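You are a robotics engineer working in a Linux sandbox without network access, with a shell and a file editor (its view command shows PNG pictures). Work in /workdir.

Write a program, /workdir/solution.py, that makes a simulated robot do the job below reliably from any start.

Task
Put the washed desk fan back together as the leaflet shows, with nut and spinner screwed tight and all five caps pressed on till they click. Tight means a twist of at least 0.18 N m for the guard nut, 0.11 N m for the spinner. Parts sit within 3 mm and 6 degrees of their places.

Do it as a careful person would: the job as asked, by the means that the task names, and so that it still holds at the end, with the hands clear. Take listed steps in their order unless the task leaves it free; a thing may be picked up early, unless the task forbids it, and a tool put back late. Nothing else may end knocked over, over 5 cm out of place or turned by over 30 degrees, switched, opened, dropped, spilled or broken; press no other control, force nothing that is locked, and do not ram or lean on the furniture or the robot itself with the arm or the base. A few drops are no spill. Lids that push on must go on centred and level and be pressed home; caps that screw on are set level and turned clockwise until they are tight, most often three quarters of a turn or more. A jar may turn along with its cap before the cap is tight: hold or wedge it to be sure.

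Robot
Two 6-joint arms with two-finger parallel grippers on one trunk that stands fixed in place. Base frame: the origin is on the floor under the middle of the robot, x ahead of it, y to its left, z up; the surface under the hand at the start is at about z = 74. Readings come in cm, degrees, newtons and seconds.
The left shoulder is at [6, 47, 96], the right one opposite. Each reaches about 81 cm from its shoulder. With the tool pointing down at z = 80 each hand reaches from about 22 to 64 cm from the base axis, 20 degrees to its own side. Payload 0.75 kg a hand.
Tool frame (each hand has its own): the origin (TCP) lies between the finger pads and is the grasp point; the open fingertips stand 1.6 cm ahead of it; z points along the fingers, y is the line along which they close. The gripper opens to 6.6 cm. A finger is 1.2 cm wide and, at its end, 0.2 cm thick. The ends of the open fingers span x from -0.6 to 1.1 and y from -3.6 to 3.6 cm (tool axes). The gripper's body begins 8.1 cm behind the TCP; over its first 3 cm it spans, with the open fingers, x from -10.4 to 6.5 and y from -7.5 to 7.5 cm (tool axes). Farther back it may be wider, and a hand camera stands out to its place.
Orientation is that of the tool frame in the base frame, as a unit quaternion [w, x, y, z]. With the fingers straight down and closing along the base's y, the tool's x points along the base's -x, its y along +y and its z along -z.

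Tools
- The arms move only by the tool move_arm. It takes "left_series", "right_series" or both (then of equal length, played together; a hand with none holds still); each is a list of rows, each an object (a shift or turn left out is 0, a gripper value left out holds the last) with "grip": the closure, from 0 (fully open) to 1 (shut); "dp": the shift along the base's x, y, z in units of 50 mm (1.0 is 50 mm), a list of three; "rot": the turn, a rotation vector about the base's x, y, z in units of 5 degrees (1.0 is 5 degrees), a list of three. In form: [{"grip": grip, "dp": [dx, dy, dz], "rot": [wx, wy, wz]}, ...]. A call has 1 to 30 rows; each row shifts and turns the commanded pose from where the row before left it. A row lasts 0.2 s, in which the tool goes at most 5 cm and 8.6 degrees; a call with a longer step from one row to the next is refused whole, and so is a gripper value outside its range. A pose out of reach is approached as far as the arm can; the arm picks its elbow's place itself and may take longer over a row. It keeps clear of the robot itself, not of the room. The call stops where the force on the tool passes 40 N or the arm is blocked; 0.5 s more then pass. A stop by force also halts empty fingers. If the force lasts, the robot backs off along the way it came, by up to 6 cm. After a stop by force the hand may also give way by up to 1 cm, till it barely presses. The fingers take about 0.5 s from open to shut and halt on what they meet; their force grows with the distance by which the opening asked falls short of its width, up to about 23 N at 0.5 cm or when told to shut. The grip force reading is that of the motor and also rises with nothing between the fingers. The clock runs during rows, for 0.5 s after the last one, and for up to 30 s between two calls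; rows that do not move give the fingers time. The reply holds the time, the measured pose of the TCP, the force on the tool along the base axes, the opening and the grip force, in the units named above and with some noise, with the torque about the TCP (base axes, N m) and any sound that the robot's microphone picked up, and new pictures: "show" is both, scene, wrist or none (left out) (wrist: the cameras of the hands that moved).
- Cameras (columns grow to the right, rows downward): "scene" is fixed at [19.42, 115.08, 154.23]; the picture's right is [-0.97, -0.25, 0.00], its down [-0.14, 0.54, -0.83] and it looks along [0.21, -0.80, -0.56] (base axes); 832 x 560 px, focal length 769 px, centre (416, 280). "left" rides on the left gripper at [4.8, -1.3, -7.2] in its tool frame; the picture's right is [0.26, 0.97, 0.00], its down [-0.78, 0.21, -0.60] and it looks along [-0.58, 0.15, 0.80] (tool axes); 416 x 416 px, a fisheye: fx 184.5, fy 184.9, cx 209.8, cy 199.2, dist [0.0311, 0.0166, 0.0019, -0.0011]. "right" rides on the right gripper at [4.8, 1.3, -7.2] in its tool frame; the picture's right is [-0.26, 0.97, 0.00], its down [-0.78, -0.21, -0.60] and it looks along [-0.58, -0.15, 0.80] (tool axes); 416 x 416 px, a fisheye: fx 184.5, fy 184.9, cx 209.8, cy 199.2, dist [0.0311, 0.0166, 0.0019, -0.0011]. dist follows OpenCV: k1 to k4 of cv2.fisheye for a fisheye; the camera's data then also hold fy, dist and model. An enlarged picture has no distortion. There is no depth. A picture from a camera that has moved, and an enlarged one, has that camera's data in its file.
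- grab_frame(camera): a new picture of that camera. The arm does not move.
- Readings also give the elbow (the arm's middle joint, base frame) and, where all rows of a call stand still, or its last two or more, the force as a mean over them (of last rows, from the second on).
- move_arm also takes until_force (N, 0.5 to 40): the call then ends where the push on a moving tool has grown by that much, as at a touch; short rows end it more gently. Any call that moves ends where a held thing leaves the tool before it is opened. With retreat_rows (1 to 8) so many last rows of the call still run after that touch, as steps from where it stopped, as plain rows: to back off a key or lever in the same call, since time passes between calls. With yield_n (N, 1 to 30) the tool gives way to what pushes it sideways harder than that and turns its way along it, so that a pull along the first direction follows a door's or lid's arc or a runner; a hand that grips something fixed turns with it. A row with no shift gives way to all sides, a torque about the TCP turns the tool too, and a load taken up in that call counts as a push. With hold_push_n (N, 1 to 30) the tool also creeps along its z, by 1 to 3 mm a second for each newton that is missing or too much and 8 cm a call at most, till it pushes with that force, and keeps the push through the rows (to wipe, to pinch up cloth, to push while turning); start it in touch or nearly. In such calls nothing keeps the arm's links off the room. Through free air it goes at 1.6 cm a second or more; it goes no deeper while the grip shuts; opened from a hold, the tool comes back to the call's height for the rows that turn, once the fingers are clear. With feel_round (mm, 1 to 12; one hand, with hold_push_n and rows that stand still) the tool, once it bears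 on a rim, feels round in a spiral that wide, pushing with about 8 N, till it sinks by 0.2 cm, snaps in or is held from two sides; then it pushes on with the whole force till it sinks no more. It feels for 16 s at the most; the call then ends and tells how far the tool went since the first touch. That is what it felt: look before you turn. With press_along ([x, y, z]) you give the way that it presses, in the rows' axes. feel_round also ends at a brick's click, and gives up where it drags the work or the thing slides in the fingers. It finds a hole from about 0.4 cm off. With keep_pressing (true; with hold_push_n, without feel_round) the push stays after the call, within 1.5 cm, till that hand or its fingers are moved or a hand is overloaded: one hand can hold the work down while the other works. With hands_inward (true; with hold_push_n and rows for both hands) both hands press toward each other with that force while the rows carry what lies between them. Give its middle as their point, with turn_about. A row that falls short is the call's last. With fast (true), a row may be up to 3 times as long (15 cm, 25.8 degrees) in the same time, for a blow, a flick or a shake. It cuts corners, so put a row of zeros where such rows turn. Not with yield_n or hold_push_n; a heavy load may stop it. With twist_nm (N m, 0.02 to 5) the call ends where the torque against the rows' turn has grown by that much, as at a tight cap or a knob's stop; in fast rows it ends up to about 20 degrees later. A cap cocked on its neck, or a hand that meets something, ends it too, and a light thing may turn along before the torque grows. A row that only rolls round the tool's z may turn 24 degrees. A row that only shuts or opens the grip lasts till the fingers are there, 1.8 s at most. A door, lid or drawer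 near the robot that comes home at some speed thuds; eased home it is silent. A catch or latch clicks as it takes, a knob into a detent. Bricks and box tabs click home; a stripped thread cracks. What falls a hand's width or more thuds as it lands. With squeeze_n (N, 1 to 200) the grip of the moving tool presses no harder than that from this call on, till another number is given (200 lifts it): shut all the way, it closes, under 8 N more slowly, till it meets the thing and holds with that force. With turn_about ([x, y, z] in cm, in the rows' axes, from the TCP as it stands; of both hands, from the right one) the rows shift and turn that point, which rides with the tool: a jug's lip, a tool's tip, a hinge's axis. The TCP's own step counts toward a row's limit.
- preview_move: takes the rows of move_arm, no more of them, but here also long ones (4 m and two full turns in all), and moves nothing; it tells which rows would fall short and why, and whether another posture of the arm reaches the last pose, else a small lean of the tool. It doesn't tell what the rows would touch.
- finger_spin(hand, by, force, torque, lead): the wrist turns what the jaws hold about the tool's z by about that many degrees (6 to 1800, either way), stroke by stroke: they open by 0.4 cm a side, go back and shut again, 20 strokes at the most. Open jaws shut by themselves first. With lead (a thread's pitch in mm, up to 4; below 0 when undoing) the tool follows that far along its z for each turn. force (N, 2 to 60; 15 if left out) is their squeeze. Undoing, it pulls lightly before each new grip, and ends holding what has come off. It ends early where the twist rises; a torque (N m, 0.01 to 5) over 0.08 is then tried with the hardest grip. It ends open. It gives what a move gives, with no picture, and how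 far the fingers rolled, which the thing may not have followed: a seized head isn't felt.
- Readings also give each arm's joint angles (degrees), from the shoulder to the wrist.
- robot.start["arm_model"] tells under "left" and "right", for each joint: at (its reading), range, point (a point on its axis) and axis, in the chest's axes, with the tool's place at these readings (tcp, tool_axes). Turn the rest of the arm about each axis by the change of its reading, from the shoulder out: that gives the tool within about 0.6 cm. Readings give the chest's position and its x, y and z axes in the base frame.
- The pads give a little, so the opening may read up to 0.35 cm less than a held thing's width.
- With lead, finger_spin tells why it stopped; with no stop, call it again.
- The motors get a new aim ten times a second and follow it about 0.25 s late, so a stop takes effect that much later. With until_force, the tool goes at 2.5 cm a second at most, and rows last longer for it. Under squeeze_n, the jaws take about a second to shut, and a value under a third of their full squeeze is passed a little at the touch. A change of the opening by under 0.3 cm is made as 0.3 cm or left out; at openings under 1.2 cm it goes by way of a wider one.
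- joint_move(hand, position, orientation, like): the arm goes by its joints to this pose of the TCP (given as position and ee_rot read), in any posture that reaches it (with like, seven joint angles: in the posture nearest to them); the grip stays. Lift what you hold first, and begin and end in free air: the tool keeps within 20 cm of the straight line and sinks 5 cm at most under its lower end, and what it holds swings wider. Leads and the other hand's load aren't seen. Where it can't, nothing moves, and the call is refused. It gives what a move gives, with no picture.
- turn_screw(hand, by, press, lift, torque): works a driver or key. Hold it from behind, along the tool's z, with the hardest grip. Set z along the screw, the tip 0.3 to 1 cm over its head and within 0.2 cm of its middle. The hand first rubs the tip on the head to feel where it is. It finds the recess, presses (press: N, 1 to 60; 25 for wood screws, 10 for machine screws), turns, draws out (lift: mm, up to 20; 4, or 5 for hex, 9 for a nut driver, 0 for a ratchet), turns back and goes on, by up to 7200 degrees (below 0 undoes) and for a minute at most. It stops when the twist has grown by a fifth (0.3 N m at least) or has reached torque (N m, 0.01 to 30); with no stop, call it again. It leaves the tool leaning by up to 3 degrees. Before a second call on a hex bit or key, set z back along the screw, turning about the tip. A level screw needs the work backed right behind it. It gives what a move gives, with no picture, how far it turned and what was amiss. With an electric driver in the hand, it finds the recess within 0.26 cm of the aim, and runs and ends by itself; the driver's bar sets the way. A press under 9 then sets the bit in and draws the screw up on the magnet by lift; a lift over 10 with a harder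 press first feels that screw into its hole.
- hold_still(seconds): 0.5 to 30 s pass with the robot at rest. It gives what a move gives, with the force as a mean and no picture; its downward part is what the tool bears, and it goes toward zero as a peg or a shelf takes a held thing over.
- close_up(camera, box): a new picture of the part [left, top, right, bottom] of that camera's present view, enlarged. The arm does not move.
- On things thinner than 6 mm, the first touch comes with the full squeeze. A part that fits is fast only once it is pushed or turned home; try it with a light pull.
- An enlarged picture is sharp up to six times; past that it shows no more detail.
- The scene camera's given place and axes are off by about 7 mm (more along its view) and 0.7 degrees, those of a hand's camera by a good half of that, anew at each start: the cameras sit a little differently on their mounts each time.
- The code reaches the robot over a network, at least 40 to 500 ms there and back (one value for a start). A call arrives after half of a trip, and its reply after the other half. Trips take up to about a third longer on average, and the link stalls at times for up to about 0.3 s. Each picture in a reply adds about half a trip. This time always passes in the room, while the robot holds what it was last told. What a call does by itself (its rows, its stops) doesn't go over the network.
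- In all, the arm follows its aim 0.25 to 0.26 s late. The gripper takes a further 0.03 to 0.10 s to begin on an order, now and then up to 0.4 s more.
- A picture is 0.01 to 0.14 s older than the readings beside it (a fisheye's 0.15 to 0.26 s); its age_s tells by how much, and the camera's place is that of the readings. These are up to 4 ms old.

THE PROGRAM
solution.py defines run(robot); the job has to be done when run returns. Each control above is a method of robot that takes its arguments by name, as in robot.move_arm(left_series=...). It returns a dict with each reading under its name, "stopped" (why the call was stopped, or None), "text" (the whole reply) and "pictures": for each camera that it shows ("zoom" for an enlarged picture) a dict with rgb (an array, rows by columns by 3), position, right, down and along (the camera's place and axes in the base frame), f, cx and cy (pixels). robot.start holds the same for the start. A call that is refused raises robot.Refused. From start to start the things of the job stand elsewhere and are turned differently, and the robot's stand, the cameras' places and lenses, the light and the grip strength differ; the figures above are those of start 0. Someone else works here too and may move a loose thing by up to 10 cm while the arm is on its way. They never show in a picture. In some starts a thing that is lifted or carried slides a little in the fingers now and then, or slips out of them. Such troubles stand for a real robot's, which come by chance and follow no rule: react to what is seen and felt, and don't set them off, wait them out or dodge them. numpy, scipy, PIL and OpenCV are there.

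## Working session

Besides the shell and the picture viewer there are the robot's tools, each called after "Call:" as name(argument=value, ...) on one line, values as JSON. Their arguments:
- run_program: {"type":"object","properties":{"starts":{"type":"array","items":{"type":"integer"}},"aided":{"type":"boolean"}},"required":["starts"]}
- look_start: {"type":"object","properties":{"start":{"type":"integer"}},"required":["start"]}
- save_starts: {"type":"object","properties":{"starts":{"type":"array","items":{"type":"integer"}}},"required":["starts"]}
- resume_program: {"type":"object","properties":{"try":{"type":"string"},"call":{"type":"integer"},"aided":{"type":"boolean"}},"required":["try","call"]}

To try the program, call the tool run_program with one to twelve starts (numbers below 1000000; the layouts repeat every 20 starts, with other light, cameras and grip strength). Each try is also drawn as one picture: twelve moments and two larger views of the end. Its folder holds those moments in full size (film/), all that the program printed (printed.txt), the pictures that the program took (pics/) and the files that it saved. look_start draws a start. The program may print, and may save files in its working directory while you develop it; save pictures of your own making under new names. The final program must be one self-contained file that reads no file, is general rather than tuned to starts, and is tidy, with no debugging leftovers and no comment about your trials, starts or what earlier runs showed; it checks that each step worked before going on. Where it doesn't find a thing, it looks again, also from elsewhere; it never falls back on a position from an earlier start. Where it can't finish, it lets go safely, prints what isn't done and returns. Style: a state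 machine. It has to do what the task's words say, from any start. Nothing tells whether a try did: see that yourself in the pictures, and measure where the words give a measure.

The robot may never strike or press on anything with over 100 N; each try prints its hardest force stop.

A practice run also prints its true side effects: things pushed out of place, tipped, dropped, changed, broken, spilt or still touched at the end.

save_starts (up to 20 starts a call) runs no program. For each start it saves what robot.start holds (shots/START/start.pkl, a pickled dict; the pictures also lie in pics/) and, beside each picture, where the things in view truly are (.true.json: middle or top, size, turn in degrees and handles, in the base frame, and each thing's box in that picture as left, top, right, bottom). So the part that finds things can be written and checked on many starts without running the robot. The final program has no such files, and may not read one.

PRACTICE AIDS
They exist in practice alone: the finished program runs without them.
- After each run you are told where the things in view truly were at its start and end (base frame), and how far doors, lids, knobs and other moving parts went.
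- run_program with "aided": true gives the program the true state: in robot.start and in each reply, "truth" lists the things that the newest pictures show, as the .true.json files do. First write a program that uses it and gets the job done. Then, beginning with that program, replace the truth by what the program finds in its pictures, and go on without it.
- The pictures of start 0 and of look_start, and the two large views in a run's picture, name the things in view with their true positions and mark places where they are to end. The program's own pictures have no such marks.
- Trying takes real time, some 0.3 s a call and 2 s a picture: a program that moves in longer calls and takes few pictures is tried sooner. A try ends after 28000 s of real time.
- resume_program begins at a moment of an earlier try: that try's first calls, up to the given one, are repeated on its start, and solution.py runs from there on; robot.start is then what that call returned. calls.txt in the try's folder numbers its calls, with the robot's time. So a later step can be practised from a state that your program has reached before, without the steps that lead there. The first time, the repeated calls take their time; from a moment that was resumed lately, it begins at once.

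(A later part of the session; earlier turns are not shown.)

```bash
cd /workdir/dev; cat p7_job.py
```

```text
# ---------------------------------------------------------------- the job

class Job:
    """The state machine. Each state is a method that returns the name of the next one.

    steps are those that are left. fan is the pose of the fan, places holds those of loose parts, and fallen the kinds
    of part of which one may have fallen over. Of the part in work, way_back is where the hand can lay it down,
    target is its place in the fan's axes but for the height, and height is where it was seen last.
    """

    TRIES = 10
    FARTHEST_PIN = 65.0

    def __init__(self, robot):
        self.link = Link(robot)
        self.left, self.right = self.hands = [Hand(self.link, side) for side in ("left", "right")]
        self.hand = self.left
        self.steps, self.troubles = list(STEPS), 0
        self.places, self.fallen = {}, set()
        self.fan, self.fan_in_reach = None, False
        self.grasp = self.way_back = self.target = self.height = self.gauge = None

    @property
    def step(self):
        return self.steps[0] if self.steps else STEPS[-1]
    done = property(lambda self: len(STEPS) - sum(step is not HAND_OVER for step in self.steps))  #dev

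    def over(self, height):
        """The pose of the part at this height over its place on the fan."""
        return (self.fan @ self.target).shifted(UP * height)

    def obstacles(self):
        """What a travelling hand keeps clear of."""
        found = [[0, 0, TABLE + 2.5, 1e3]]
        if self.fan:
            shut = self.step.fan is SHUT_FAN or (self.step.part is FRONT_GUARD and not self.hand.part)
            found.append([*self.fan(UP * (18.8 if shut else 16)), 10.7])
        return found + [column for part, place in self.places.items() for column in standing(part, place)]

    def neighbours(self, part):
        """What stands in the way of a hand that takes this part or puts it down."""
        things = {**self.places, self.step.fan: self.fan}
        return [[0, 0, TABLE, 1e3]] + [c for other, at in things.items() if other is not part for c in standing(other, at)]

    def use(self, hand):
        """Get the other hand out of the way of this one."""
        if hand is not self.hand:
            self.hand.park(self.obstacles())
            self.hand = hand
        return hand

    def by_distance(self, place):
        return sorted(self.hands, key=lambda hand: hand.distance(place.p))

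    # -- looking

    def look_around(self, part, last=None):
        """Take the hand to where a part was seen last, and then to one lookout after another."""
        hand = self.hand
        spread = [(28, 38), (30, 48), (48, 50), (55, 38), (12, 44), (65, 48)]
        first = 0 if not part.key else 1 if part.floor > TABLE else 2
        views = [(hand.lookout(hand.inward * azimuth, reach), None) for azimuth, reach in spread[first:] + spread[:first]]
        if last:
            point = np.minimum(last(UP * part.height * 0.7), [np.inf, np.inf, TABLE + 13])
            views.insert(0, (hand.eye.viewpoint(point, 24, 0, 0), last))
        if hand.opening < hand.span - 0.5:
            hand.set_jaws(hand.span)
        for view, expected in views:
            hand.look_from(view, self.obstacles())
            yield expected

    def search(self, kinds, last=None):
        """The fit of a thing of one of these kinds."""
        for expected in self.look_around(kinds[0], last):
            fit = self.hand.eye.find(kinds, expected)
            if fit:
                return fit
        raise NotFound(kinds[0])

    def search_fallen(self, part, last):
        """The fit of a part that may lie in any way, on the table or on the fan. Two views have to agree on it."""
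        hand, eye = self.hand, self.hand.eye
        for expected in self.look_around(part, last):
            wide = eye.wide()
            on_fan = [spot for spot in eye.spots(part, wide, self.step.seat) if level_distance(spot, self.fan.p) < 8.5]
            spots = eye.spots(part, wide) + on_fan + ([expected.levelled(UP * part.height / 2).p] if expected else [])
            fits = filter(None, (eye.recognise_fallen(part, spot) for spot in spots))
            for fit in sorted(fits, key=lambda one: -one.share * one.count)[:4]:
                for swing, lean in ((40, 25), (-40, 15)):
                    hand.look_from(eye.viewpoint(fit.place(UP * part.height / 2), 22, swing, lean), self.obstacles())
                    sure = eye.confirm(part, fit.place)
                    note('confirm', fit.share, fit.place.p, fit.place.tilt, bool(sure))  #dev
                    if sure:
                        return sure
        raise NotFound(part)

    def locate_fan(self):
        """Find the fan anew, with or without the part in work."""
        kinds = list(dict.fromkeys(step.fan for step in self.steps[:2]))
        self.fan = self.search(kinds, self.fan).upright.squared_with(self.fan)
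        truth('fan motor')  #dev

    def watch_fan(self, slack=(0.3, 0.3, 0.1, 0.3, 0.3, 2)):
        fit = self.hand.eye.sight(self.step.fan.outline, self.fan, slack, self.hand.in_the_way, least=0.42)
        if not fit:
            raise Trouble("the fan is not where it was")
        self.fan = fit.upright

    def watch_part(self, slack=(0.15, 0.15, 0.12, 1, 1)):
        """The fit of the part on the fan, or None."""
        part, guess = self.step.part, self.over(self.height)
        fit = self.hand.eye.sight(part.outline, guess, [*slack, 2 if part.key else 0], least=0.58 if part.key else 0.48)
        if not fit or level_distance(fit.place.p, guess.p) > 0.9 + part.key:
            return None
        self.height = fit.upright.p[2] - self.fan.p[2]
        return fit

    def fitted_place(self):
        fit = self.watch_part()
        if not fit:
            raise Trouble(f"the {self.step.part.name} is not on the fan")
        return fit.upright

    def sits(self, place, height):
        """Whether the part at this pose is square on its place, and no higher up than this."""
        off = self.over(height).inv() @ place
        turned = self.step.part.key and abs(wrap(off.yaw, 90)) > 5
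        return off.p[2] < 0 and norm(off.p[:2]) < 0.6 and off.tilt < 5 and not turned

    def hold_is_good(self):
        return self.hand.measure_load() and (self.grasp @ self.hand.load).tilt < 12

    def check_hold(self):
        if not self.hold_is_good():
            raise Trouble(f"the {self.step.part.name} has slipped in the fingers")

    # -- states: getting ready

    def survey(self):
        """Calibrate each arm on a guard and on the motor."""
        for hand in self.hands:
            hand.synchronise()
        calibration = Calibration(self.hands)
        for hand, guard in ((self.right, FRONT_GUARD), (self.left, REAR_GUARD)):
            self.use(hand)
            if not any(hand.eye.find_seat() for _ in self.look_around(guard)):
                raise Trouble(f"the {hand.side} camera does not make out the fingers")
            for part, views in ((guard, ((35, 25), (-35, 20), (0, -5))), (MOTOR, ((-30, 15), (0, 35), (30, 20)))):
                fit = self.search([part], self.places.get(part))
                self.places[part] = fit.upright
                calibration.add(hand, fit)
                for swing, lean in views:
                    middle = self.places[part](UP * part.height / 2)
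                    hand.go(hand.eye.viewpoint(middle, 23, swing, lean), self.obstacles())
                    fit = hand.eye.find([part], self.places[part])
                    if fit:
                        self.places[part] = fit.upright
                        calibration.add(hand, fit)
                self.places[part], agreeing = calibration.solve()
            if agreeing < 4:
                raise Trouble(f"the views of the {hand.side} hand do not agree")
        self.fan = self.places.pop(MOTOR)
        truth('fan motor', 'rear guard', 'front guard')  #dev
        return "bring_fan"

    def working_place(self):
        """A free spot on the table, with a free way to it, where both hands reach the fan with ease."""
        hand, fan = self.hand, self.fan.p
        away = level_distance(Plan.PLACES, fan)
        free = away < 8.5
        for lean in (0, 25):
            hand.go(Pose(hand_axes(0, lean), hand.lookout(hand.outward(fan - [8, 0, 0]), 46).p), self.obstacles())
            free |= Plan(hand.eye.wide(), hand.camera, TABLE).coloured_like(abs(away - 8.5) < 1)
            plan = Plan(hand.eye.view(self.link.readings['pictures'][hand.side]), hand.camera, TABLE)  #dev
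        room = ndimage.distance_transform_edt(free) * Plan.CELL
        cells, here = np.indices(room.shape), np.reshape(np.unravel_index(away.argmin(), away.shape), (2, 1, 1))
        on_the_way = np.min([ndimage.map_coordinates(room, here + share * (cells - here), order=0)
                             for share in np.linspace(0.1, 0.9, 9)], 0)
        reach = np.maximum(self.left.distance(Plan.PLACES), self.right.distance(Plan.PLACES) + 6)
        cost = np.maximum(reach, 58) + 0.1 * away - 0.2 * np.minimum(room, 11)
        cost[(room < 8.1) | (on_the_way < 7.6) | (away > 25)] = np.inf
        best = np.unravel_index(cost.argmin(), cost.shape)
        im = plan.rgb.astype(np.uint8); im[~free] //= 2; cv2.circle(im, (int(best[1]), int(best[0])), 29, (255, 0, 0)); cv2.imwrite('place.png', im[::-1, ::-1, ::-1])  #dev
        if not np.isfinite(cost[best]):
            raise Trouble("no room for the fan is to be seen")
        return Plan.PLACES[best] + UP * fan[2]

    def bring_fan(self):
        """Slide the motor by its neck to the working place."""
        hand = self.use(self.by_distance(self.fan)[0])
        spot = self.working_place()
        goal = Pose(turn_z(self.right.outward(spot)), spot)
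        grasp, self.fan, goal = hand.plan(MOTOR, [self.fan, goal], self.neighbours(MOTOR))
        hand.go((self.fan @ grasp).shifted(UP * 4), self.obstacles())
        self.watch_fan()
        hand.settle(self.fan @ grasp, within=0.1)
        hand.grip(MOTOR, self.fan)
        goal.p[2] = self.fan.p[2]
        hand.glide(goal @ hand.load.inv(), 0.3, free=False, load=3 * UP + 2 * unit(goal.p - self.fan.p))
        note('carry', hand.held.p, goal.p, hand.reading('force'), hand.opening); truth('fan motor')  #dev
        hand.glide(goal @ hand.load.inv(), 0.3, free=False)
        self.fan = hand.held.levelled(UP * 11)
        hand.release(6)
        hand.rise(4)
        self.watch_fan([0.4, 0.4, 0.1, 0.5, 0.5, 6])
        truth('fan motor')  #dev
        if level_distance(self.fan.p, spot) > 2:
            raise Trouble("the fan did not come along")
        self.fan_in_reach = True
        return "find"

    # -- states: putting a part on

    def find(self):
        """Find the part with the hand on its side, or else with the other one, and see how it lies."""
        part = self.step.part
        last, fallen = self.places.get(part), part in self.fallen
        hands = self.by_distance(last) if last else self.hands if part in (NUT, ROTOR) else self.hands[::-1]
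        for hand in hands:
            if fallen and not hand.origin:
                continue
            self.use(hand)
            with suppress(NotFound):
                fit = self.search_fallen(part, last) if fallen else self.search([part], last)
                truth(part)  #dev
                askew = fallen and (fit.place.tilt > 6 or fit.place.p[2] > TABLE + 3)
                self.places[part] = fit.place if askew else fit.upright
                return "set_upright" if askew else "take"
        raise NotFound(part)

    def pick_up(self, place):
        """Grip the part that lies near this place, and lift it."""
        hand, part = self.hand, self.step.part
        hand.set_jaws(part.width + 1.5)
        hand.go((place @ self.grasp).shifted(UP * 3.5), self.obstacles())
        upright = place.tilt < 1
        slack = np.array([0.3, 0.3, 0.2, 0.5, 0.5, 2] if part.key else [0.15, 0.15, 0.15, 0.2, 0.2, 0])
        fit = hand.eye.sight(part.outline, place, slack if upright else slack + [0, 0, 0, 3, 3, 0])
        if not fit:
            raise Trouble(f"the {part.name} is not where it was")
        place = fit.upright if upright else fit.place
        hand.settle(place @ self.grasp, within=0.08)
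        hand.grip(part, place)
        del self.places[part]
        hand.rise(3)

    def set_upright(self):
        """Take up a part that lies askew, to put it back upright, or else on its side as a step toward that."""
        hand, part, origin = self.hand, self.step.part, self.hand.origin
        self.troubles += 1
        if self.troubles > self.TRIES:
            raise Trouble(f"the {part.name} does not stay upright")
        plan = partial(hand.plan, part, obstacles=self.neighbours(part), grasps=part.all_grasps)
        ways = toward(hand.outward(origin.p) + np.array([90, -90, 70, -70, 110, -110])) if part.small else []
        for goal in (origin, *(Pose(turn_between(UP, way), origin.p + UP * part.radius) for way in ways)):
            with suppress(OutOfReach):
                plan([goal, origin])
                self.grasp, place, goal = plan([self.places[part], goal])
                self.way_back, self.target = goal @ self.grasp, None
                self.pick_up(place)
                hand.measure_load()
                return "put_back"
        raise OutOfReach(part)

    def take(self):
        """Pick the part up with a grasp that also suits its place on the fan."""
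        hand, part = self.hand, self.step.part
        far = any(self.step.pin) and hand.distance(self.fan(self.step.pin)) > self.FARTHEST_PIN
        if far and hand is not self.by_distance(self.fan)[0]:
            self.steps.insert(0, HAND_OVER)
        step = self.step
        seat = self.fan @ Pose(p=step.pin + UP * step.seat)
        self.grasp, place, seat = hand.plan(part, [self.places[part], seat], self.neighbours(part))
        self.target, self.height = self.fan.inv() @ seat.shifted(-UP * step.seat), step.rest
        self.gauge, self.link.clicked = Gauge(step.twist), False
        if place.p[2] < TABLE + 3:
            hand.origin = place
        self.way_back = (place if level_distance(place.p, seat.p) > 5 else hand.origin) @ self.grasp
        self.pick_up(place)
        self.check_hold()
        return "carry"

    def carry(self):
        """Bring the part over the fan, and see exactly where it has to go. A part that hides that waits aside."""
        hand, step, part = self.hand, self.step, self.step.part
        hover, pin = max(step.entry + 2, 17.3), Pose(p=step.pin)
        hand.go(hand.aside(self.over(hover) @ hand.load.inv(), hand.eye.extent(step.guide, self.fan @ pin)), self.obstacles())
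        self.check_hold()
        self.watch_fan()
        slack = [0.1, 0.1, 0.03, 0.1, 0.1, 1 if part.key else 0]
        fit = hand.eye.sight(step.guide, self.fan @ pin, slack, hand.in_the_way, least=0.4)
        if not fit:
            raise Trouble(f"the place of the {part.name} is not to be seen")
        self.fan = fit.upright @ pin.inv()
        truth('fan motor')  #dev
        if level_distance(hand.held.p, fit.place.p) > 1:
            hand.glide(self.over(hover - 0.3) @ hand.load.inv())
        return "insert"

    def insert(self):
        """Let the part down onto its guide, stirring it if it catches, and let go."""
        hand, step, part = self.hand, self.step, self.step.part
        hand.glide(self.over(step.entry + (1.9 if part is REAR_GUARD else 1.0)) @ hand.load.inv(), 0.6)
        self.check_hold()
        hand.settle(self.over(step.entry + 0.3), hand.load, part.key)
        self.check_hold(); truth(part, 'fan motor')  #dev
        inside = self.over(max(step.entry - 0.5, step.rest))
        for stir in (0, 0.12, 0.22):
            if stir:
                hand.lower(inside, 4, stir)
            hand.lower(inside, 2)
            self.check_hold()
            truth(part, 'fan motor')  #dev
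            lifted_by_tilt = 0.06 * hand.held.tilt if part is REAR_GUARD else 0
            if hand.held.p[2] - lifted_by_tilt < inside.p[2] + 0.17:
                break
        else:
            raise Trouble(f"the {part.name} does not go on")
        if hand.held.p[2] > self.over(step.rest + 0.3).p[2]:
            hand.glide(self.over(step.rest + 0.2) @ hand.load.inv(), 0.3, free=False)
            hand.lower(self.over(step.rest), 2)
            hand.measure_load(); truth(part, 'fan motor')  #dev
        hand.release(1.4)
        hand.rise(2.5)
        return step.fastening or "check"

    # -- states: fastening

    def reach_to_turn(self):
        """Bring the hand over the part. Returns the grasp, and the azimuths between which it turns with ease."""
        hand, step, part = self.hand, self.step, self.step.part
        outward, points, obstacles = hand.outward(self.fan.p), hand.points(part.width + 0.6), self.neighbours(part)

        def worth(option):
            grasp, half = option
            poses = (Pose(turn_z(outward + swing), self.over(step.seat).p) @ grasp for swing in (-half, -45, 0, 45, half))
            return half / 10 - max(hand.strain(pose, points, obstacles) for pose in poses)

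        grasp, half = max(((grasp, half) for grasp in part.grasps[:8] for half in range(45, 86, 10)), key=worth)
        note('screw', hand.side, hand.distance(self.fan.p), angle_between(grasp.axis, -UP), half, worth((grasp, half)))  #dev
        hand.set_jaws(part.width + 1.4)
        hand.go(Pose(turn_z(outward + half), self.over(self.height + 2.5).p) @ grasp, self.obstacles())
        return grasp, outward + half, outward - half

    def stroke(self, grasp, start, stops):
        """Grip the part at the azimuth start and turn it clockwise, with a pause at each of the stops."""
        hand, step = self.hand, self.step
        if abs(wrap(hand.azimuth - start)) > 5:
            hand.swing(self.over(self.height), grasp, start, 8.4)
        place = self.follow_part()
        goal = Pose(turn_z(start), place.p) @ grasp
        if norm(goal.p - hand.tool.p) > 0.2:
            hand.settle(goal, within=0.1)
        hand.grip(step.part, place)
        push = 3 if self.height > step.rest - 0.3 or step.part is NUT else 0
        for azimuth in stops:
            hand.swing(place, grasp, azimuth, 6, free=False, load=-push * UP)
            self.fan = Pose(self.fan.R, [*hand.held.p[:2], self.fan.p[2]])
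            yield hand.twist

    def follow_part(self):
        """The place of the part on the fan's axis. The fan may have crept along with it."""
        place = self.fitted_place()
        self.fan = Pose(self.fan.R, place.p - UP * self.height)
        return place

    def screw(self):
        """Turn the part clockwise, stroke by stroke, till it is down and tight."""
        step, nearest = self.step, self.by_distance(self.fan)[0]
        if nearest is not self.hand:
            self.use(nearest)
            self.locate_fan()
        grasp, start, end = self.reach_to_turn()
        stops = np.linspace(start, end, round((start - end) / 45) + 1)[1:]
        for _ in range(45):
            twists = enumerate(self.stroke(grasp, start, stops))
            tight = any(self.gauge.passed(stop, twist) for stop, twist in twists)
            note('stroke', _, self.height, self.hand.held.p - self.over(self.height).p); truth(step.part, 'fan motor')  #dev
            self.hand.release(1.6)
            if tight:
                self.hand.rise(2.5)
                self.follow_part()
                return "check"
            if _ % 8 == 7: snapshot(self, 'screw')  #dev
        raise Trouble(f"the {step.part.name} does not get tight")

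    def press(self):
        """Press the cap firmly with the tips of the shut fingers, and ever harder till it has clicked."""
        hand, step, part = self.hand, self.step, self.step.part
        top = self.fitted_place()(UP * part.height)
        tips = grasp_pose(top, hand.azimuth, angle_between(hand.tool.axis, -UP))
        tips = tips.shifted(top - tips([0.82, 0, 1.6]))
        hand.set_jaws(0)
        hand.settle(tips.shifted(UP * 0.3), within=0.1)
        way = -UP - 0.015 * self.fan.R @ step.pin
        for force in range(4, 29, 4):
            miss = hand.miss(tips, Pose()) * [1, 1, force == 4, 0]
            hand.check(hand.follow(hand.fine_steps(Pose(), [miss] * 3, 0), free=False, load=force * way, relax=False))
            note('press', force, hand.tool.p - tips.p, hand.reading('force'), hand.opening); truth(step.part, 'fan motor')  #dev
            if self.link.clicked and force >= 16:
                break
        hand.follow([hand.q], free=False)
        hand.rise(1.5)
        hand.set_jaws(part.width + 1.5)
        if not self.link.clicked:
            raise Trouble(f"the {part.name} does not click")
        return "check"

    def check(self):
        """See that the part sits on its seat."""
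        step = self.step
        self.height = step.seat
        fit = self.watch_part()
        if fit: note('check', step.part.name, fit.upright.p - self.over(step.seat).p, fit.place.tilt); truth(step.part, 'fan motor')  #dev
        if not (fit and self.sits(fit.place, step.seat + 0.2)):
            raise Trouble(f"the {step.part.name} does not sit in its place")
        if step is HAND_OVER:
            self.places[step.part] = fit.upright
        if step.fastening == "screw":
            self.locate_fan()
        return "proceed"

    def proceed(self):
        self.steps, self.troubles, self.target = self.steps[1:], 0, None
        return "find" if self.steps else "finish"

    def finish(self):
        self.hand.park(self.obstacles())
        print("The fan is together.")
        return "done"

    # -- states: after trouble

    def after(self, trouble):
        print(f"Trouble: {trouble}.")
        note('Trouble', trouble); self.link.call('grab_frame', camera='scene'); truth('fan motor', self.step.part)  #dev
        self.troubles += 1
        return "recover" if self.troubles < self.TRIES else "give_up"

    def recover(self):
        """Get the hand clear. It keeps hold of a part only where that would fall."""
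        hand, part = self.hand, self.hand.part
        if part is MOTOR:
            self.fan = hand.held.levelled(UP * 11)
        elif part and not hand.holds(part):
            self.places[part] = hand.held
            self.fallen.add(part)
        if part in (None, MOTOR) or not hand.holds(part) or self.sits(hand.held, self.step.entry - 0.2):
            hand.release(1.2)
        hand.rise(3)
        hand.synchronise()
        if hand.part:
            return "carry" if self.troubles % 2 and self.hold_is_good() else "put_back"
        return "survey" if not self.fan else "inspect" if self.steps else "finish"

    def put_back(self):
        """Lay the part down, to take it anew."""
        hand, part, goal = self.hand, self.hand.part, self.way_back
        meant, real = ((goal @ load)(part.hull)[:, 2].min() for load in (self.grasp.inv(), hand.load))
        goal = goal.shifted(UP * (meant + 0.1 - real))
        hand.go(goal.shifted(UP * 2), self.obstacles())
        hand.glide(goal, 0.3, free=False)
        self.places[part], self.target = hand.held, None
        self.fallen.add(part)
        hand.release(1.4)
        hand.rise(3)
        return "inspect"

    def inspect(self):
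        """See where the fan is and whether the part is on it, and go on from there."""
        hand, step = self.hand, self.step
        self.locate_fan()
        if not self.fan_in_reach:
            return "bring_fan"
        fit = self.target and self.watch_part([0.3, 0.3, 0.4, 3, 3])
        if not fit:
            return "find"
        self.places[step.part] = fit.upright
        if not self.sits(fit.place, step.rest + 0.2):
            return "take"
        del self.places[step.part]
        if step.fastening == "press":
            grasp, place = hand.plan(step.part, [fit.upright], self.neighbours(step.part))
            hand.go((place @ grasp).shifted(UP * 2.5), self.obstacles())
        return step.fastening or "check"

    def give_up(self):
        """Let go safely, get clear and tell what is left."""
        if self.hand.part:
            with suppress(Trouble):
                self.recover()
        if self.hand.part:
            with suppress(Trouble):
                self.put_back()
        with suppress(Trouble):
            self.hand.release(1.2)
            self.hand.park(self.obstacles())
        left = [step.part.name for step in self.steps if step is not HAND_OVER]
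        print("Not done:", ", ".join(left) or "getting the hand clear")
        return "done"


def run(robot):
    job, state = restore(BLOB, Spy(robot)) if BLOB else (Job(Spy(robot)), "survey")
    try:
        while state != "done":
            snapshot(job, state)
            if STOP and (job.done, state) == STOP: break
            try:
                state = getattr(job, state)()
            except Trouble as trouble:
                state = job.after(trouble)
    except Exception:
        traceback.print_exc()
    save()
```

```bash
cd /workdir/dev; cat p6_hand.py
```

```text
# ---------------------------------------------------------------- handling

def surface(corners):
    """Points all over the convex body with these corners."""
    steps = np.linspace(0, 0.5, 3)[:, None, None, None]
    return np.unique((corners[:, None] * steps + corners[None] * (1 - steps)).reshape(-1, 3), axis=0)


def standing(part, place):
    """The columns of a part at this place."""
    slope = norm(place.axis[:2])
    return [[*place(top) + UP * slope * radius, radius] for *top, radius in part.columns]


def gaps(points, obstacles):
    """How far each point keeps from obstacles, which are columns: x, y, top, radius."""
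    obstacles = np.array(obstacles)
    beside = level_distance(points[:, None], obstacles[:, :3]) - obstacles[:, 3]
    return np.maximum(beside, points[:, None, 2] - obstacles[:, 2]).min(1)


class Hand(Arm):
    """An arm with its camera and the part that it holds.

    load is that part's pose in the tool's axes, and origin the spot on the table that the hand has cleared last.
    """

    def __init__(self, link, side):
        super().__init__(link, side)
        self.eye = Eye(self)
        self.span = self.opening
        self.inward = -np.sign(self.chain.shoulder[1])
        self.part = self.load = self.origin = None
        self.missed = []

    @property
    def held(self):
        return self.tool @ self.load

    @property
    def in_the_way(self):
        """Convex pieces of the held part, in the tool's axes."""
        return [self.load(piece) for piece in self.part.frame or [self.part.hull]] if self.part else []

    @property
    def azimuth(self):
        return heading(self.tool.R[:, 1]) - 90

    def outward(self, point):
        return heading(point - self.chain.shoulder)

    def distance(self, point):
        return level_distance(point, self.chain.shoulder)

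    def points(self, opening):
        """Points all over the hand and its camera, in the tool's axes."""
        camera = self.mount(box((-0.85, 0.85), (-0.85, 0.85), (-1.8, 0)))
        return np.vstack([surface(piece) for piece in [*hand_pieces(opening), camera]])

    # -- choosing a grasp

    def strain(self, pose, points, obstacles):
        """How awkward a pose is: by a stretched arm, a rolled or straight wrist, lack of room and grips missed there."""
        stretch, swing = self.chain.stretch(pose), wrap(heading(pose.R[:, 1]) - 90 - self.outward(pose.p))
        if stretch > EASY_STRETCH + 4 or abs(swing) > 130 or pose.axis[2] > -0.4:
            return np.inf
        q = self.chain.posture(pose)
        room = gaps(pose(points), obstacles)
        lack = (np.minimum(0.15 + 0.1 * (1.6 - points[:, 2]), 1.5) - room).max()
        failed = sum(norm(pose.p - other.p) < 2 and abs(pose.R[:, 1] @ other.R[:, 1]) > 0.85 for other in self.missed)
        excesses = [(stretch - EASY_STRETCH + 3) / 2, (25 - q[4]) / 3, (abs(q[5]) - 160) / 2, lack / 0.2, -room.min() / 0.08]
        return norm([*np.maximum(excesses, 0), q[3] / 35, q[5] / 70, angle_between(pose.axis, -UP) / 40]) ** 2 + 4 * failed

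    def alike(self, part, place):
        """The poses in which a part at this place looks the same."""
        level_jaws = heading(place.R.T @ (UP + 0.01 * toward(self.outward(place.p))))
        angles = range(0, 360, 90) if part.key else level_jaws + np.arange(0, 360, 15)
        return [place @ Pose(turn_z(angle)) for angle in angles]

    def plan(self, part, places, obstacles, grasps=None):
        """The grasp that suits all these places of a part best, and each place turned as it suits that grasp."""
        points, turns = self.points(part.width + 0.6), [self.alike(part, place) for place in places]

        def easiest(poses, grasp):
            return min(((self.strain(one @ grasp, points, obstacles), one) for one in poses), key=lambda x: x[0])

        options = [(grasp, *zip(*(easiest(poses, grasp) for poses in turns))) for grasp in grasps or part.grasps]
        grasp, strains, turned = min(options, key=lambda option: sum(option[1]))
        note('   plan', part.name, 'lean', angle_between(grasp.axis, -UP), 'strain', np.array(strains), 'stretch', np.array([self.chain.stretch(t @ grasp) for t in turned]), [self.chain.posture(t @ grasp)[3:].round() for t in turned], 'gaps', np.array([gaps((t @ grasp)(points), obstacles).min() for t in turned]))  #dev
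        if max(strains) > 30:
            raise OutOfReach(part)
        return grasp, *turned

    # -- moving

    def nudged(self, pose, by):
        """The pose shifted, and drawn in where the arm would stretch too far."""
        limit = np.clip(self.chain.stretch(pose), EASY_STRETCH, EASY_STRETCH + 2) + 0.5
        pose = pose.shifted(by)
        for _ in range(int(norm(by) / 0.3)):
            if self.chain.stretch(pose) > limit:
                pose = pose.shifted(-0.3 * toward(self.outward(pose.p)))
        return pose

    def raised(self, pose, height):
        return self.nudged(pose, UP * max(height - pose.p[2], 0))

    def lookout(self, azimuth, reach):
        """A pose high over the table, this far from the shoulder."""
        return Pose(hand_axes(azimuth, 0), self.chain.shoulder + toward(azimuth) * reach + UP * 4)

    def aside(self, pose, points):
        """This pose or one beside it, from which the camera sees these points past the fingers and the load."""
        view = self.eye.wide(self.in_the_way)

        def worth(option):
            rays = unit((option @ self.mount).inv()(points))
            seen = view.shows(view.project(rays)) & (abs(rays[:, :2]).max(1) < 1.5 * rays[:, 2])
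            return seen.mean() - 0.015 * norm(option.p - pose.p) - 0.005 * option.p[0]

        shifts = (reach * way for reach in range(0, 15, 2) for way in toward(np.arange(24) * 15.0))
        best = max((self.nudged(pose, shift) for shift in shifts), key=worth); note('aside', best.p - pose.p, worth(best) + 0.015 * norm(best.p - pose.p) + 0.005 * best.p[0]); return best  #dev
        return max((self.nudged(pose, shift) for shift in shifts), key=worth)

    def go(self, goal, obstacles):
        """Travel to goal, as high up as it takes to pass the obstacles."""
        points = self.points(self.opening)
        if self.part:
            points = np.vstack([points, self.load(surface(self.part.hull))])
        for height in TABLE + np.arange(6, 31, 2):
            up, over = self.raised(self.tool, height), self.raised(goal, height)
            way = np.linspace(self.chain.posture(up), self.chain.posture(over), 14)
            if all(gaps(self.chain.pose(q)(points), obstacles).min() > 1.0 for q in way):
                break
        if norm(up.p - self.tool.p) > 0.1:
            self.glide(up, 1.5, relax=False)
        self.travel(over)
        if norm(over.p - goal.p) > 0.1:
            self.glide(goal, 1.5)

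    def look_from(self, pose, obstacles):
        """Travel to this pose, or as far above it as it takes to be clear of the obstacles."""
        points = self.points(self.opening)
        while gaps(pose(points), obstacles).min() < 1.5:
            pose = self.nudged(pose, UP)
        self.go(pose, obstacles)
        self.synchronise()

    def park(self, obstacles):
        self.go(Pose(hand_axes(0, 0), self.chain.shoulder + [32, 0, 6]), obstacles)

    def rise(self, by):
        self.glide(self.nudged(self.tool, UP * by), 0.6, free=False)

    def fine_steps(self, body, moves, key):
        """Joint readings for small moves (x, y, z, turn) of a body that rides with the tool.

        The shoulder lifts or lowers it and the wrist does the rest, while friction holds the waist and the elbow.
        """
        tool, jacobian = self.chain.links(self.q + self.offset)
        shifts = jacobian[:3] + np.radians(np.cross(jacobian[3:].T, tool.R @ body.p)).T
        used = np.vstack([shifts, np.radians(jacobian[5]) * key]) * [0, 1, 0, 1, 1, 1]
        wanted = np.multiply(moves, [1, 1, 1, np.radians(key)])
        return self.q + wanted @ np.linalg.solve(used @ used.T + 0.002 * np.eye(4), used)

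    def miss(self, goal, body):
        now = self.tool @ body
        return np.r_[goal.p - now.p, wrap(goal.yaw - now.yaw)]

    def settle(self, goal, body=Pose(), key=0.0, within=0.06):
        """Bring a body that rides with the tool exactly to goal, through free air."""
        self.glide((goal @ body.inv()).shifted(UP * 0.03), 0.6)
        for _ in range(4):
            miss = self.miss(goal, body)
            note('      settle', -miss, angle_between((self.tool @ body).axis, goal.axis))  #dev
            miss[2] *= abs(miss[2]) > 0.12
            if norm(miss[:3]) + abs(miss[3]) * np.radians(key) < within:
                break
            self.check(self.follow(self.fine_steps(body, [0.85 * miss], key)))

    def lower(self, goal, push, stir=0.0):
        """Let the held part down to goal with a push of so many newtons, or stir it round where it is."""
        miss = self.miss(goal, self.load)
        if stir:
            moves = [[*(miss[:2] + stir * way[:2]), 0, miss[3]] for way in [*toward(np.arange(11) * 36.0), np.zeros(3)]]
        else:
            moves = [miss * [0.7, 0.7, share, 0.7] for share in np.linspace(0.2, 1, 5)]
        self.check(self.follow(self.fine_steps(self.load, moves, self.part.key), free=False, load=-push * UP))
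        note('      lower', stir, -self.miss(goal, self.load), self.reading('force'))  #dev

    def swing(self, place, grasp, azimuth, pace, **options):
        """Swing the hand round an upright part to this azimuth, by pace degrees a row."""
        start, q, path = self.azimuth, self.q + self.offset, []
        outward = self.outward(place.p)
        angle = wrap(azimuth - outward) - wrap(start - outward)
        for now in np.linspace(start, start + angle, int(abs(angle) / pace) + 2)[1:]:
            q = self.chain.solve(Pose(turn_z(now), place.p) @ grasp, q)
            path.append(q - self.offset)
        self.check(self.follow(path, relax=False, **options))

    # -- holding

    def set_jaws(self, opening, **options):
        self.check(self.send([self.aim] * 2, grip=float(np.clip(1 - opening / self.span, 0, 1)), **options))

    def holds(self, part):
        return part.width - 0.4 < self.opening < part.width + 0.35

    def grip(self, part, place, squeeze=200):
        """Shut the jaws on a part that lies at place."""
        self.set_jaws(0, squeeze_n=squeeze)
        note('   grip', part.name, self.opening, self.reading('finger_force'))  #dev
        if not self.holds(part):
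            self.missed.append(self.tool)
            raise Trouble(f"the jaws did not close on the {part.name}")
        self.part, self.load = part, self.tool.inv() @ place

    def release(self, by=0.8):
        self.part = self.load = None
        self.set_jaws(self.opening + by)

    def measure_load(self):
        """See how the part lies in the fingers. Returns whether it is still there."""
        part = self.part
        slack = [0.3, 0.3, 0.5, 4, 4, 2] if part.key else [0.15, 0.15, 0.15, 2, 2, 0]
        fit = self.holds(part) and self.eye.sight(part.outline, self.held, slack)
        if fit:
            self.load = self.tool.inv() @ fit.place
        return bool(fit)

    @property
    def twist(self):
        """The torque (N m) about the upright with which the hand turns clockwise."""
        axis = self.read_pose().axis
        return float(self.reading("wrist_torque") @ axis / axis[2])


class Gauge:
    """Tells when a twist has surely passed a mark, from readings at a few places of each stroke.

    What is read at the same place while the thread runs freely is the friction of the joints.
    """

    def __init__(self, mark):
        self.mark, self.excess = mark, 0.0
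        self.idle = defaultdict(partial(list, [0.0, 0.0]))

    def passed(self, place, twist):
        self.excess = max(self.excess + twist - np.median(self.idle[place]) - self.mark, 0)
        note('      twist', place, twist, np.median(self.idle[place]), self.excess)  #dev
        if not self.excess:
            self.idle[place].append(twist)
        return self.excess > 0.2
```

```bash
cd /workdir/dev; sed -n '/^class RimSearch/,$p' p2_vision.py; sed -n '/^class Plan/,/^class Outline/p' p2_vision.py; cat trs.py; cat exp_drop.py
```

```text
class RimSearch:
    """Finds the poses, however tilted, in which the round rims of a body lie on the edges of a picture."""

    WAYS, SEEDS, SHOOTS = 12, 200, 40

    def __init__(self, view, outline):
        self.view = view
        points, along, *_ = outline(UP * 100).edges()
        rims = np.flatnonzero(abs((along * unit(np.cross(UP, points))).sum(1)) > 0.9999)
        rims = rims[::len(rims) // 80]
        self.middle = points[rims].mean(0)
        self.points = np.stack([points[rims], points[rims] + 0.01 * along[rims]]) - self.middle
        self.size = abs(self.points).max()
        smooth = cv2.GaussianBlur(view.rgb, (0, 0), 0.8)
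        down, right = np.gradient(smooth, axis=(0, 1))
        running = np.angle(-((right + 1j * down) ** 2).sum(-1), deg=True) / 2
        plain = (cv2.Canny(np.uint8(smooth), 20, 40) == 0) | (view.hidden > 0)
        self.gaps = np.array([ndimage.distance_transform_edt(plain | (abs(wrap(running - way, 180)) > 15))
                              for way in np.arange(self.WAYS) * 180 / self.WAYS])

    def scores(self, turns, places, blur):
        """How much nearer than by chance the rims lie to edges that run their way."""
        near = np.exp(-0.5 * (self.gaps / blur) ** 2)
        near -= ndimage.gaussian_filter(near, (0, 3 * blur, 3 * blur))
        at, ahead = self.view.project(self.points[:, None] @ turns.inv().as_matrix() + places[:, None])
        way = np.rint(np.angle((ahead - at) @ [1, 1j]) / np.pi * self.WAYS).astype(int) % self.WAYS
        column, row = np.clip(np.rint(at), 0, np.array(near.shape[:0:-1]) - 1).astype(int).transpose(2, 0, 1)
        return (near[way, row, column] * self.view.shows(at)).mean(1)

    def poses(self, middle, spread):
        """The best poses that differ from one another, with the body near this point in the camera's axes."""
        random = np.random.default_rng(0)
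        pixels = self.size * self.view.focal[0] / norm(middle)
        places = middle + random.normal(size=(100 * self.SEEDS, 3)) * spread
        turns = Rotation.from_quat(random.normal(size=(len(places), 4)))
        best = np.argsort(-self.scores(turns, places, 0.08 * pixels))[:self.SEEDS]
        for scale in 0.08 * 0.7 ** np.arange(6):
            each = np.repeat(best, self.SHOOTS)
            moves = random.normal(size=(len(each), 6)) * scale
            moves[::self.SHOOTS] = 0
            turns = Rotation.from_rotvec(1.5 * moves[:, :3]) * turns[each]
            places = places[each] + self.size * moves[:, 3:]
            scores = self.scores(turns, places, scale * pixels)
            best = scores.reshape(self.SEEDS, -1).argmax(1) + self.SHOOTS * np.arange(self.SEEDS)
        found, marks = [], np.outer([0, self.size], UP)
        for i in best[np.argsort(-scores[best])]:
            pose = Pose(turns[i].as_matrix(), places[i]) @ Pose(p=-self.middle)
            if all(norm(pose(marks) - other(marks)) > 0.25 * self.size for other in found):
                found.append(pose)
        return found[:8]
class Plan:
    """A picture laid out as seen from above, true to scale at one height."""

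    CELL = 0.25
    PLACES = np.stack(np.meshgrid(np.arange(12, 82, CELL), np.arange(-62, 62, CELL), [0.0], indexing="ij"), -1)[:, :, 0]

    def __init__(self, view, camera, height):
        pixels = view.project(camera.inv()(self.PLACES + UP * height))
        self.rgb, self.seen = view.sample(pixels), view.shows(pixels)

    def coloured_like(self, cells):
        """Which cells are seen to have the colour of these, be it in the shade."""
        rgb = cv2.GaussianBlur(self.rgb, (0, 0), 1.0)
        usual = np.median(rgb[self.seen & cells], 0)
        limits = {greenness: 0.12, redness: 0.18, blueness: 0.3, darkness: 1.0}
        return self.seen & np.all([cue(rgb) < cue(usual) + limit for cue, limit in limits.items()], 0)

    def mean_around(self, values, band):
        """The mean of values in a band of radii around each cell, and how much of that band is seen."""
        n = int(band[1] / self.CELL)
        radius = np.hypot(*np.mgrid[-n:n + 1, -n:n + 1]) * self.CELL
        kernel = np.float32((radius >= band[0]) & (radius <= band[1]))
        total, seen = (cv2.filter2D(np.float32(x), -1, kernel / kernel.sum(), borderType=cv2.BORDER_CONSTANT)
                       for x in (values * self.seen, self.seen))
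        return total / np.maximum(seen, 1e-3), seen

    def spots(self, cue, inner, outer):
        """Places where the cue is higher in the band inner than in outer, the clearest first."""
        values = cue(self.rgb)
        (inside, seen), (around, seen_around) = (self.mean_around(values, band) for band in (inner, outer))
        uneven = np.sqrt(np.maximum(self.mean_around(values ** 2, outer)[0] - around ** 2, 0))
        score = (inside - around - 0.7 * uneven) * (seen > 0.7) * (seen_around > 0.55)
        peak = (score == ndimage.maximum_filter(score, 2 * int(outer[1] / self.CELL))) & (score > 0.02)
        order = np.argsort(-score[peak])
        return self.PLACES[peak][order], score[peak][order]


# ---------------------------------------------------------------- outlines

ANY, LIGHT, DARK, RED, BLUE, WIRE = range(6)


class Outline:
import sys,pickle,cv2,numpy as np
sys.path.insert(0,'/workdir/dev'); from mont import mont
ims=[]
for a in sys.argv[2:]:
    s,cs=a.split(':'); T=pickle.load(open(f'/workdir/runs/{sys.argv[1]}_start{s}/trace.pkl','rb'))
    for c in map(int,cs.split(',')):
        t=[t for t in T if t[0]<=c][-1]; im=cv2.imdecode(np.frombuffer(t[3],np.uint8),1)[...,::-1].copy(); im=cv2.resize(im,(624,624)); cv2.putText(im,s,(570,25),0,.8,(255,255,0),2); ims.append(im)
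cols=3 if len(ims)<=6 else 4 if len(ims)<=12 else 5
mont(ims,cols=cols,size=1560//cols)

DROP=[None]
_call=Link.call
def call(self,control,**k):
    key=next((n for n in k if n.endswith('_series')),None)
    if DROP[0] and key and sys._getframe(3).f_code.co_name=='travel':
        rows=k[key]; n=max(1,int(DROP[0]*(len(rows)-4))); DROP[0]=None
        side=key.split('_')[0]; rows[n]['grip']=max(0,1-(self.readings[side+'_opening']+1.0)/6.6); k[key]=rows[:n+2]
        r=_call(self,control,**k); return {**r,'stopped':'DROPPED'}
    return _call(self,control,**k)
Link.call=call
import sys
def run(robot):
    rnd=np.random.default_rng(int(robot.start['pictures']['scene']['rgb'].astype(int).sum()))
    job=Job(Spy(robot)); job.TRIES=6
    def go(state,until):
        while state!='done' and not until(state):
            snapshot(job,state)
            try: state=getattr(job,state)()
            except Trouble as t: state=job.after(t)
        return state
    try:
        go('survey',lambda s:s=='find'); kind=MOTOR; S=list(STEPS)
        for i in ORDER:
            step=replace(S[i],fan=kind); 
            if i==2: step.guide=shaft_outline
            after={0:OPEN_FAN,2:BLADED_FAN,4:SHUT_FAN}.get(i) if kind is S[i].fan else None
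            STEPS.append(step); job.steps=[step]; job.troubles=0; job.target=None
            if go('find',lambda s:s=='carry')=='done': continue
            DROP[0]=f=rnd.uniform(*FRAC); c0=len(LOG)
            s=go('carry',lambda s:s=='take')
            note('RESULT',step.part.name,f,'from',c0,s,job.troubles)
            if s=='take' and after and go('take',lambda s:s=='proceed')=='proceed': kind=after
    except Exception: traceback.print_exc()
    save()
def print(*a,_p=print,**k):
    if 'file' in k: _p(*a,**k)
ORDER=[0,1,2,3,4,5,9]; FRAC=(.3,.9)
```

```bash
cd /workdir/dev; cat p4_parts.py
```

```text
# ---------------------------------------------------------------- the hand and the fan's parts
# Lengths are in cm. A part's origin is the middle of its underside.

TABLE, TRAY_FLOOR = 74.0, 0.36
PINS = toward(45.0 + 90 * np.arange(4)) * 9.8
SPOKES = toward(np.arange(28) * 360 / 28)


def box(xs, ys, zs):
    return np.array([[x, y, z] for x in xs for y in ys for z in zs], float)


def disc(radius, low, high, at=(0, 0, 0)):
    rim = toward(np.arange(12) * 30.0) * 1.04 * radius + at
    return np.vstack([rim + UP * low, rim + UP * high])


def ring_pieces(level):
    """Convex pieces of a guard's ring with its four ears."""
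    arcs = [np.vstack([ends * radius + UP * z for radius in (8.25, 9.0) for z in (level, level + 0.4)])
            for ends in np.stack([SPOKES, np.roll(SPOKES, 1, 0)], 1)]
    return arcs + [disc(1.1, level, level + 0.6, pin) for pin in PINS]


def hand_pieces(opening):
    """Convex pieces of the hand in the tool's axes, the two fingers first."""
    h = opening / 2
    blade = np.vstack([box((-0.14, 0.82), (h, h + 0.26), [1.6]), box((-2.3, 2.1), (h, h + 2.8), [-4.5])])
    carriage = box((-2.8, 2.8), (h, h + 2.8), (-4.5, -8))
    mirror = np.array([1, -1, 1])
    return [blade, blade * mirror, carriage, carriage * mirror, box((-2.9, 2.9), (-7.5, 7.5), (-8, -11)),
            box((-11.5, -2.9), (-3, 3), (-10, -14.5))]


def fingers_outline(opening, eye):
    o, h = Outline(eye), opening / 2
    for side in (np.array([1, 1, 1]), np.array([1, -1, 1])):
        for a, b, outward, n in (((0.82, h + 0.26, 1.6), (1.435, h + 1.52, -1.4), (0, 1, 1), 14),
                                 ((0.82, h, 1.6), (-0.14, h, 1.6), (0, 0, 1), 8),
                                 ((-0.14, h, 1.6), (-1.2, h + 0.29, -1.4), (-1, -1, 0), 14)):
            o.add(np.linspace(a, b, n + 2)[1:-1] * side, unit(np.subtract(b, a)) * side, outward * side, DARK)
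    return o


def add_square(o, half, low, high, look, n, hole=False):
    corners = toward(45.0 + (-90 if hole else 90) * np.arange(5)) * half * np.sqrt(2)
    for a, b in zip(corners, corners[1:]):
        o.flat_wall(a, b, low, high, look, n)


def shaft_outline(eye):
    o = Outline(eye)
    o.cylinder(0.403, 12.05, 15.78, ANY, 20)
    o.circle(0.3, 16, ANY, 16)
    return o


def neck_outline(eye):
    o = shaft_outline(eye)
    o.cylinder(1.46, 10.25, 11.5, ANY, 30)
    o.circle(1.305, 11.75, ANY, 30)
    o.cylinder(0.705, 11.75, 12.05, ANY, 24)
    return o


def motor_outline(eye):
    o = neck_outline(eye)
    o.round_wall(7.2, 0.1, 0.85, ANY, 60)
    o.cylinder(3.59, 6.5, 9.87, ANY, 60)
    add_square(o, 1.69, 10.0, 10.2, DARK, 16)
    return o


def rim_outline(eye):
    """The ring of the rear guard with its four pins."""
    o = Outline(eye)
    o.round_wall(8.9, 3.2, 3.6, LIGHT, 112, seen=abs(wrap(np.arange(112) * 360 / 112 - 45, 90)) > 8)
    o.round_wall(8.3, 3.2, 3.6, LIGHT, 112, hole=True)
    for pin in PINS:
        out = unit(pin)
        across = np.cross(UP, out) * 0.87
        tab = [out * 9 - across, out * 10.68 - across, out * 10.68 + across, out * 9 + across]
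        for a, b in zip(tab, tab[1:]):
            o.flat_wall(a, b, 3.2, 3.6, LIGHT, 6)
        o.cylinder(0.3, 3.6, 4.86, ANY, 10, at=pin)
    return o


def rear_guard_outline(eye):
    o = rim_outline(eye)
    o.round_wall(3.6, 0, 0.35, LIGHT, 64)
    add_square(o, 1.78, 0, 0.35, LIGHT, 12, hole=True)
    for out in SPOKES:
        knee = out * 7.21 + UP * 0.76
        o.wire(out * 3.6 + UP * 0.28, knee, 3)
        o.wire(knee, out * 8.59 + UP * 3.46, 2)
    return o


def hub_outline(eye):
    """The middle of the front guard."""
    o = Outline(eye)
    o.cylinder(2.4, 3.4, 3.7, LIGHT, 56)
    o.cylinder(1.6, 3.7, 4.58, ANY, 40)
    o.circle(1.48, 4.7, ANY, 24)
    return o


def front_guard_outline(eye):
    o = hub_outline(eye)
    o.round_wall(8.9, 0, 0.4, LIGHT, 112, seen=abs(wrap(np.arange(112) * 360 / 112 - 45, 90)) > 6)
    o.round_wall(8.3, 0, 0.4, LIGHT, 112, hole=True)
    for pin in PINS:
        o.round_wall(0.9, 0, 0.4, LIGHT, 20, at=pin, seen=abs(wrap(np.arange(20) * 18 - heading(pin))) < 130)
        o.round_wall(0.385, 0, 0.4, LIGHT, 10, at=pin, hole=True)
    for out in SPOKES:
        knee = out * 7.39 + UP * 2.75
        o.wire(out * 2.4 + UP * 3.59, knee, 4)
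        o.wire(knee, out * 8.7 + UP * 0.38, 2)
    return o


def pin_outline(eye):
    """What stands out of an eyelet."""
    o = Outline(eye)
    o.flanks(0.303, 14.0, 14.86, ANY, 16)
    o.solid(0.303, 14.0, 14.86)
    o.circle(0.303, 14.86, ANY, 24)
    o.circle(0.16, 15.0, ANY, 16)
    return o


def nut_outline(eye):
    o = Outline(eye)
    o.cylinder(2.604, 0, 1.355, ANY, 90)
    o.circle(1.514, 1.355, ANY, 60)
    o.circle(1.514, 0.02, ANY, 60)
    o.circle(1.615, 0, ANY, 60)
    return o


def rotor_outline(eye):
    o = Outline(eye)
    o.cylinder(1.802, 0, 2.6, ANY, 60)
    o.circle(1.601, 2.8, ANY, 50)
    o.circle(0.46, 2.8, DARK, 40)
    return o


def spinner_outline(eye):
    o = Outline(eye)
    o.cylinder(1.409, 0, 1.2, ANY, 80)
    o.dome(2.68, 1.2, 1.6, ANY, 160)
    o.solid(1.0, 1.1, 1.42)
    o.circle(0.43, 0, ANY, 40)
    return o


def locking_cap_outline(eye):
    o = Outline(eye)
    o.cylinder(0.853, 0, 1.3, RED, 60)
    o.circle(0.651, 1.5, ANY, 40)
    o.solid(0.651, 1.2, 1.515)
    o.circle(0.435, 0, ANY, 40)
    return o


def centre_cap_outline(eye):
    o = Outline(eye)
    o.cylinder(2.103, 0, 1.15, BLUE, 90)
    o.circle(1.901, 1.35, ANY, 60)
    o.solid(1.901, 1.1, 1.365)
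    o.circle(1.77, 0, ANY, 60)
    return o


def stack(*bodies):
    """The outline of bodies above one another, each given by its outline and its height."""
    def outline(eye):
        o = Outline(eye)
        for body in bodies:
            o.include(*body)
        return o
    return outline


def columns(*sizes, at=((0, 0),)):
    """Upright columns (x, y, top, radius) of these sizes (top, radius) at these places."""
    return [[*place[:2], *size] for place in at for size in sizes]


def grasp_pose(point, azimuth, lean):
    """The hand with its pads across the upright line through point, and its lowest corner at that height."""
    axes = hand_axes(azimuth, lean)
    on_line, lowest = axes @ [0.33 + 0.012 * lean, 0, 1.6], axes @ [0.82, 0, 1.6]
    return Pose(axes, point - [on_line[0], on_line[1], lowest[2]])


def middle_grasps(height, azimuths=(0,)):
    return [grasp_pose(UP * height, azimuth, lean) for azimuth in azimuths for lean in range(6, 47, 4)]


def rim_grasps():
    """Grasps on the rear guard's ring, between two spokes and away from the pins."""
    angles = (np.arange(-2, 2) + 0.5) * 360 / 28
    return [grasp_pose(toward(angle) * 8.6 + UP * 2.7, angle - 90, 0) for angle in angles]


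@dataclass
class Sign:
    """How a part stands out from above: at the height level, cue is higher by clear in the band inner than in outer."""
    cue: Callable
    level: float
    inner: tuple
    outer: tuple
    clear: float


@dataclass(eq=False)
class Part:
    """A kind of part. Its grasps are poses of the hand in its axes, where it is as wide as width.

    A round part looks alike in every turn. Any other does so after a quarter turn, and has its key at that radius.
    Of a part that hides less than its hull, frame holds the convex pieces that do.
    """
    name: str
    outline: Callable
    sign: Sign
    columns: list
    width: float
    grasps: list
    key: float = 0.0
    floor: float = TABLE + TRAY_FLOOR
    frame: tuple = ()

    @property
    def radius(self):
        return max(np.hypot(x, y) + radius for x, y, _, radius in self.columns)

    @property
    def hull(self):
        return disc(self.radius, 0, self.height)

    @property
    def small(self):
        """Whether the jaws span all of it, so that it can be turned over."""
        return self.radius < self.width

    @property
    def all_grasps(self):
        """Its upright grasps, swung about the pads as far as its shape allows."""
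        most, pads = 180 if self.small else 48, np.array([0.33, 0, 1.3])
        swings = [Pose().turned(turn(np.radians([0, lean, 0])), pads) for lean in range(-most, most, 6)]
        return [grasp @ swing for grasp in self.grasps if angle_between(grasp.axis, -UP) < 7 for swing in swings]

    @property
    def height(self):
        return max(column[2] for column in self.columns)


REAR_GUARD = Part("rear guard", rear_guard_outline, Sign(wiriness, 3.0, (0, 9.2), (10, 12), 0.02),
                  columns((3.6, 8.9)) + columns((5, 0.9), at=PINS), 0.6, rim_grasps(), key=2.0,
                  frame=(disc(3.6, 0, 0.35), *ring_pieces(3.2)))
NUT = Part("guard nut", nut_outline, Sign(dullness, 1.0, (1.6, 2.5), (3.2, 4.0), 0.25),
           columns((1.4, 2.6)), 5.2, middle_grasps(0.3))
ROTOR = Part("rotor", rotor_outline, Sign(blueness, 1.2, (0, 7.0), (7.0, 9.0), 0.2),
             columns((2.8, 7.0)), 3.6, middle_grasps(2.1), frame=(disc(6.6, 0.6, 1.6),))
SPINNER = Part("spinner", spinner_outline, Sign(brightness, 0.9, (0, 1.4), (2.0, 2.8), 0.15),
               columns((1.6, 1.4)), 2.8, middle_grasps(0.3))
FRONT_GUARD = Part("front guard", front_guard_outline, Sign(wiriness, 0.8, (0, 9.2), (10, 12), 0.02),
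                   columns((0.4, 8.9), (1.1, 8.4), (1.7, 8.1), (2.3, 7.8), (2.9, 7.5), (3.3, 5.5), (3.7, 2.4), (4.7, 1.6))
                   + columns((0.4, 0.9), at=PINS), 3.2, middle_grasps(3.9, range(0, 90, 10)), key=9.8,
                   frame=(disc(2.4, 3.4, 4.7), *ring_pieces(0)))
LOCKING_CAP = Part("locking cap", locking_cap_outline, Sign(redness, 0.8, (0, 0.9), (1.5, 2.3), 0.4),
                   columns((1.5, 0.85)), 1.7, middle_grasps(0.6))
CENTRE_CAP = Part("centre cap", centre_cap_outline, Sign(blueness, 0.8, (0, 2.1), (2.6, 3.6), 0.3),
                  columns((1.4, 2.1)), 4.2, middle_grasps(0.35))

# The fan as it grows.
MOTOR = Part("fan", motor_outline, Sign(darkness, 10.5, (0, 1.7), (2.6, 3.5), 0.3),
             columns((2.2, 7.2), (10, 4.6), (11.75, 1.5), (16, 0.4)), 2.9, middle_grasps(10.5, range(0, 90, 10)),
             key=2.0, floor=TABLE)
OPEN_FAN = replace(MOTOR, outline=stack((rim_outline, 10)),
                   columns=MOTOR.columns + columns((13.6, 0.8), at=8.4 * SPOKES) + columns((15, 0.5), at=PINS))
BLADED_FAN = replace(OPEN_FAN, sign=replace(ROTOR.sign, level=13.3, clear=0.1),
                     columns=OPEN_FAN.columns + columns((14.3, 7.0)))
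SHUT_FAN = replace(BLADED_FAN, outline=stack((front_guard_outline, 13.6)),
                   columns=[*np.add(FRONT_GUARD.columns, [0, 0, 13.6, 0]), *columns((15.5, 0.5), at=PINS)])


@dataclass(eq=False)
class Step:
    """One picture of the leaflet: part goes onto the fan, where guide is the outline of what takes it.

    Its underside meets the guide at the height entry, drops to rest, and is then screwed or pressed down to seat.
    """
    part: Part
    fan: Part
    guide: Callable
    entry: float
    rest: float
    seat: float
    fastening: str = ""
    twist: float = 0.0
    pin: tuple = (0, 0, 0)


STEPS = [
    Step(REAR_GUARD, MOTOR, motor_outline, 10.3, 10.0, 10.0),
    Step(NUT, OPEN_FAN, neck_outline, 11.75, 11.15, 10.35, "screw", twist=0.18),
    Step(ROTOR, OPEN_FAN, stack((shaft_outline, 0), (nut_outline, 10.35)), 16.0, 12.05, 12.05),
    Step(SPINNER, BLADED_FAN, stack((shaft_outline, 0), (rotor_outline, 12.05)), 16.0, 15.65, 14.85, "screw", twist=0.11),
    Step(FRONT_GUARD, BLADED_FAN, OPEN_FAN.outline, 15.0, 13.6, 13.6),
    *(Step(LOCKING_CAP, SHUT_FAN, pin_outline, 15.0, 14.15, 14.0, "press", pin=pin) for pin in PINS),
    Step(CENTRE_CAP, SHUT_FAN, stack((hub_outline, 13.6)), 18.3, 17.45, 17.3, "press"),
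]

# A cap whose pin is too far for the hand that fetches it is set on the hub, for the other hand to take.
HAND_OVER = Step(LOCKING_CAP, SHUT_FAN, STEPS[-1].guide, 18.3, 18.3, 18.3)
```

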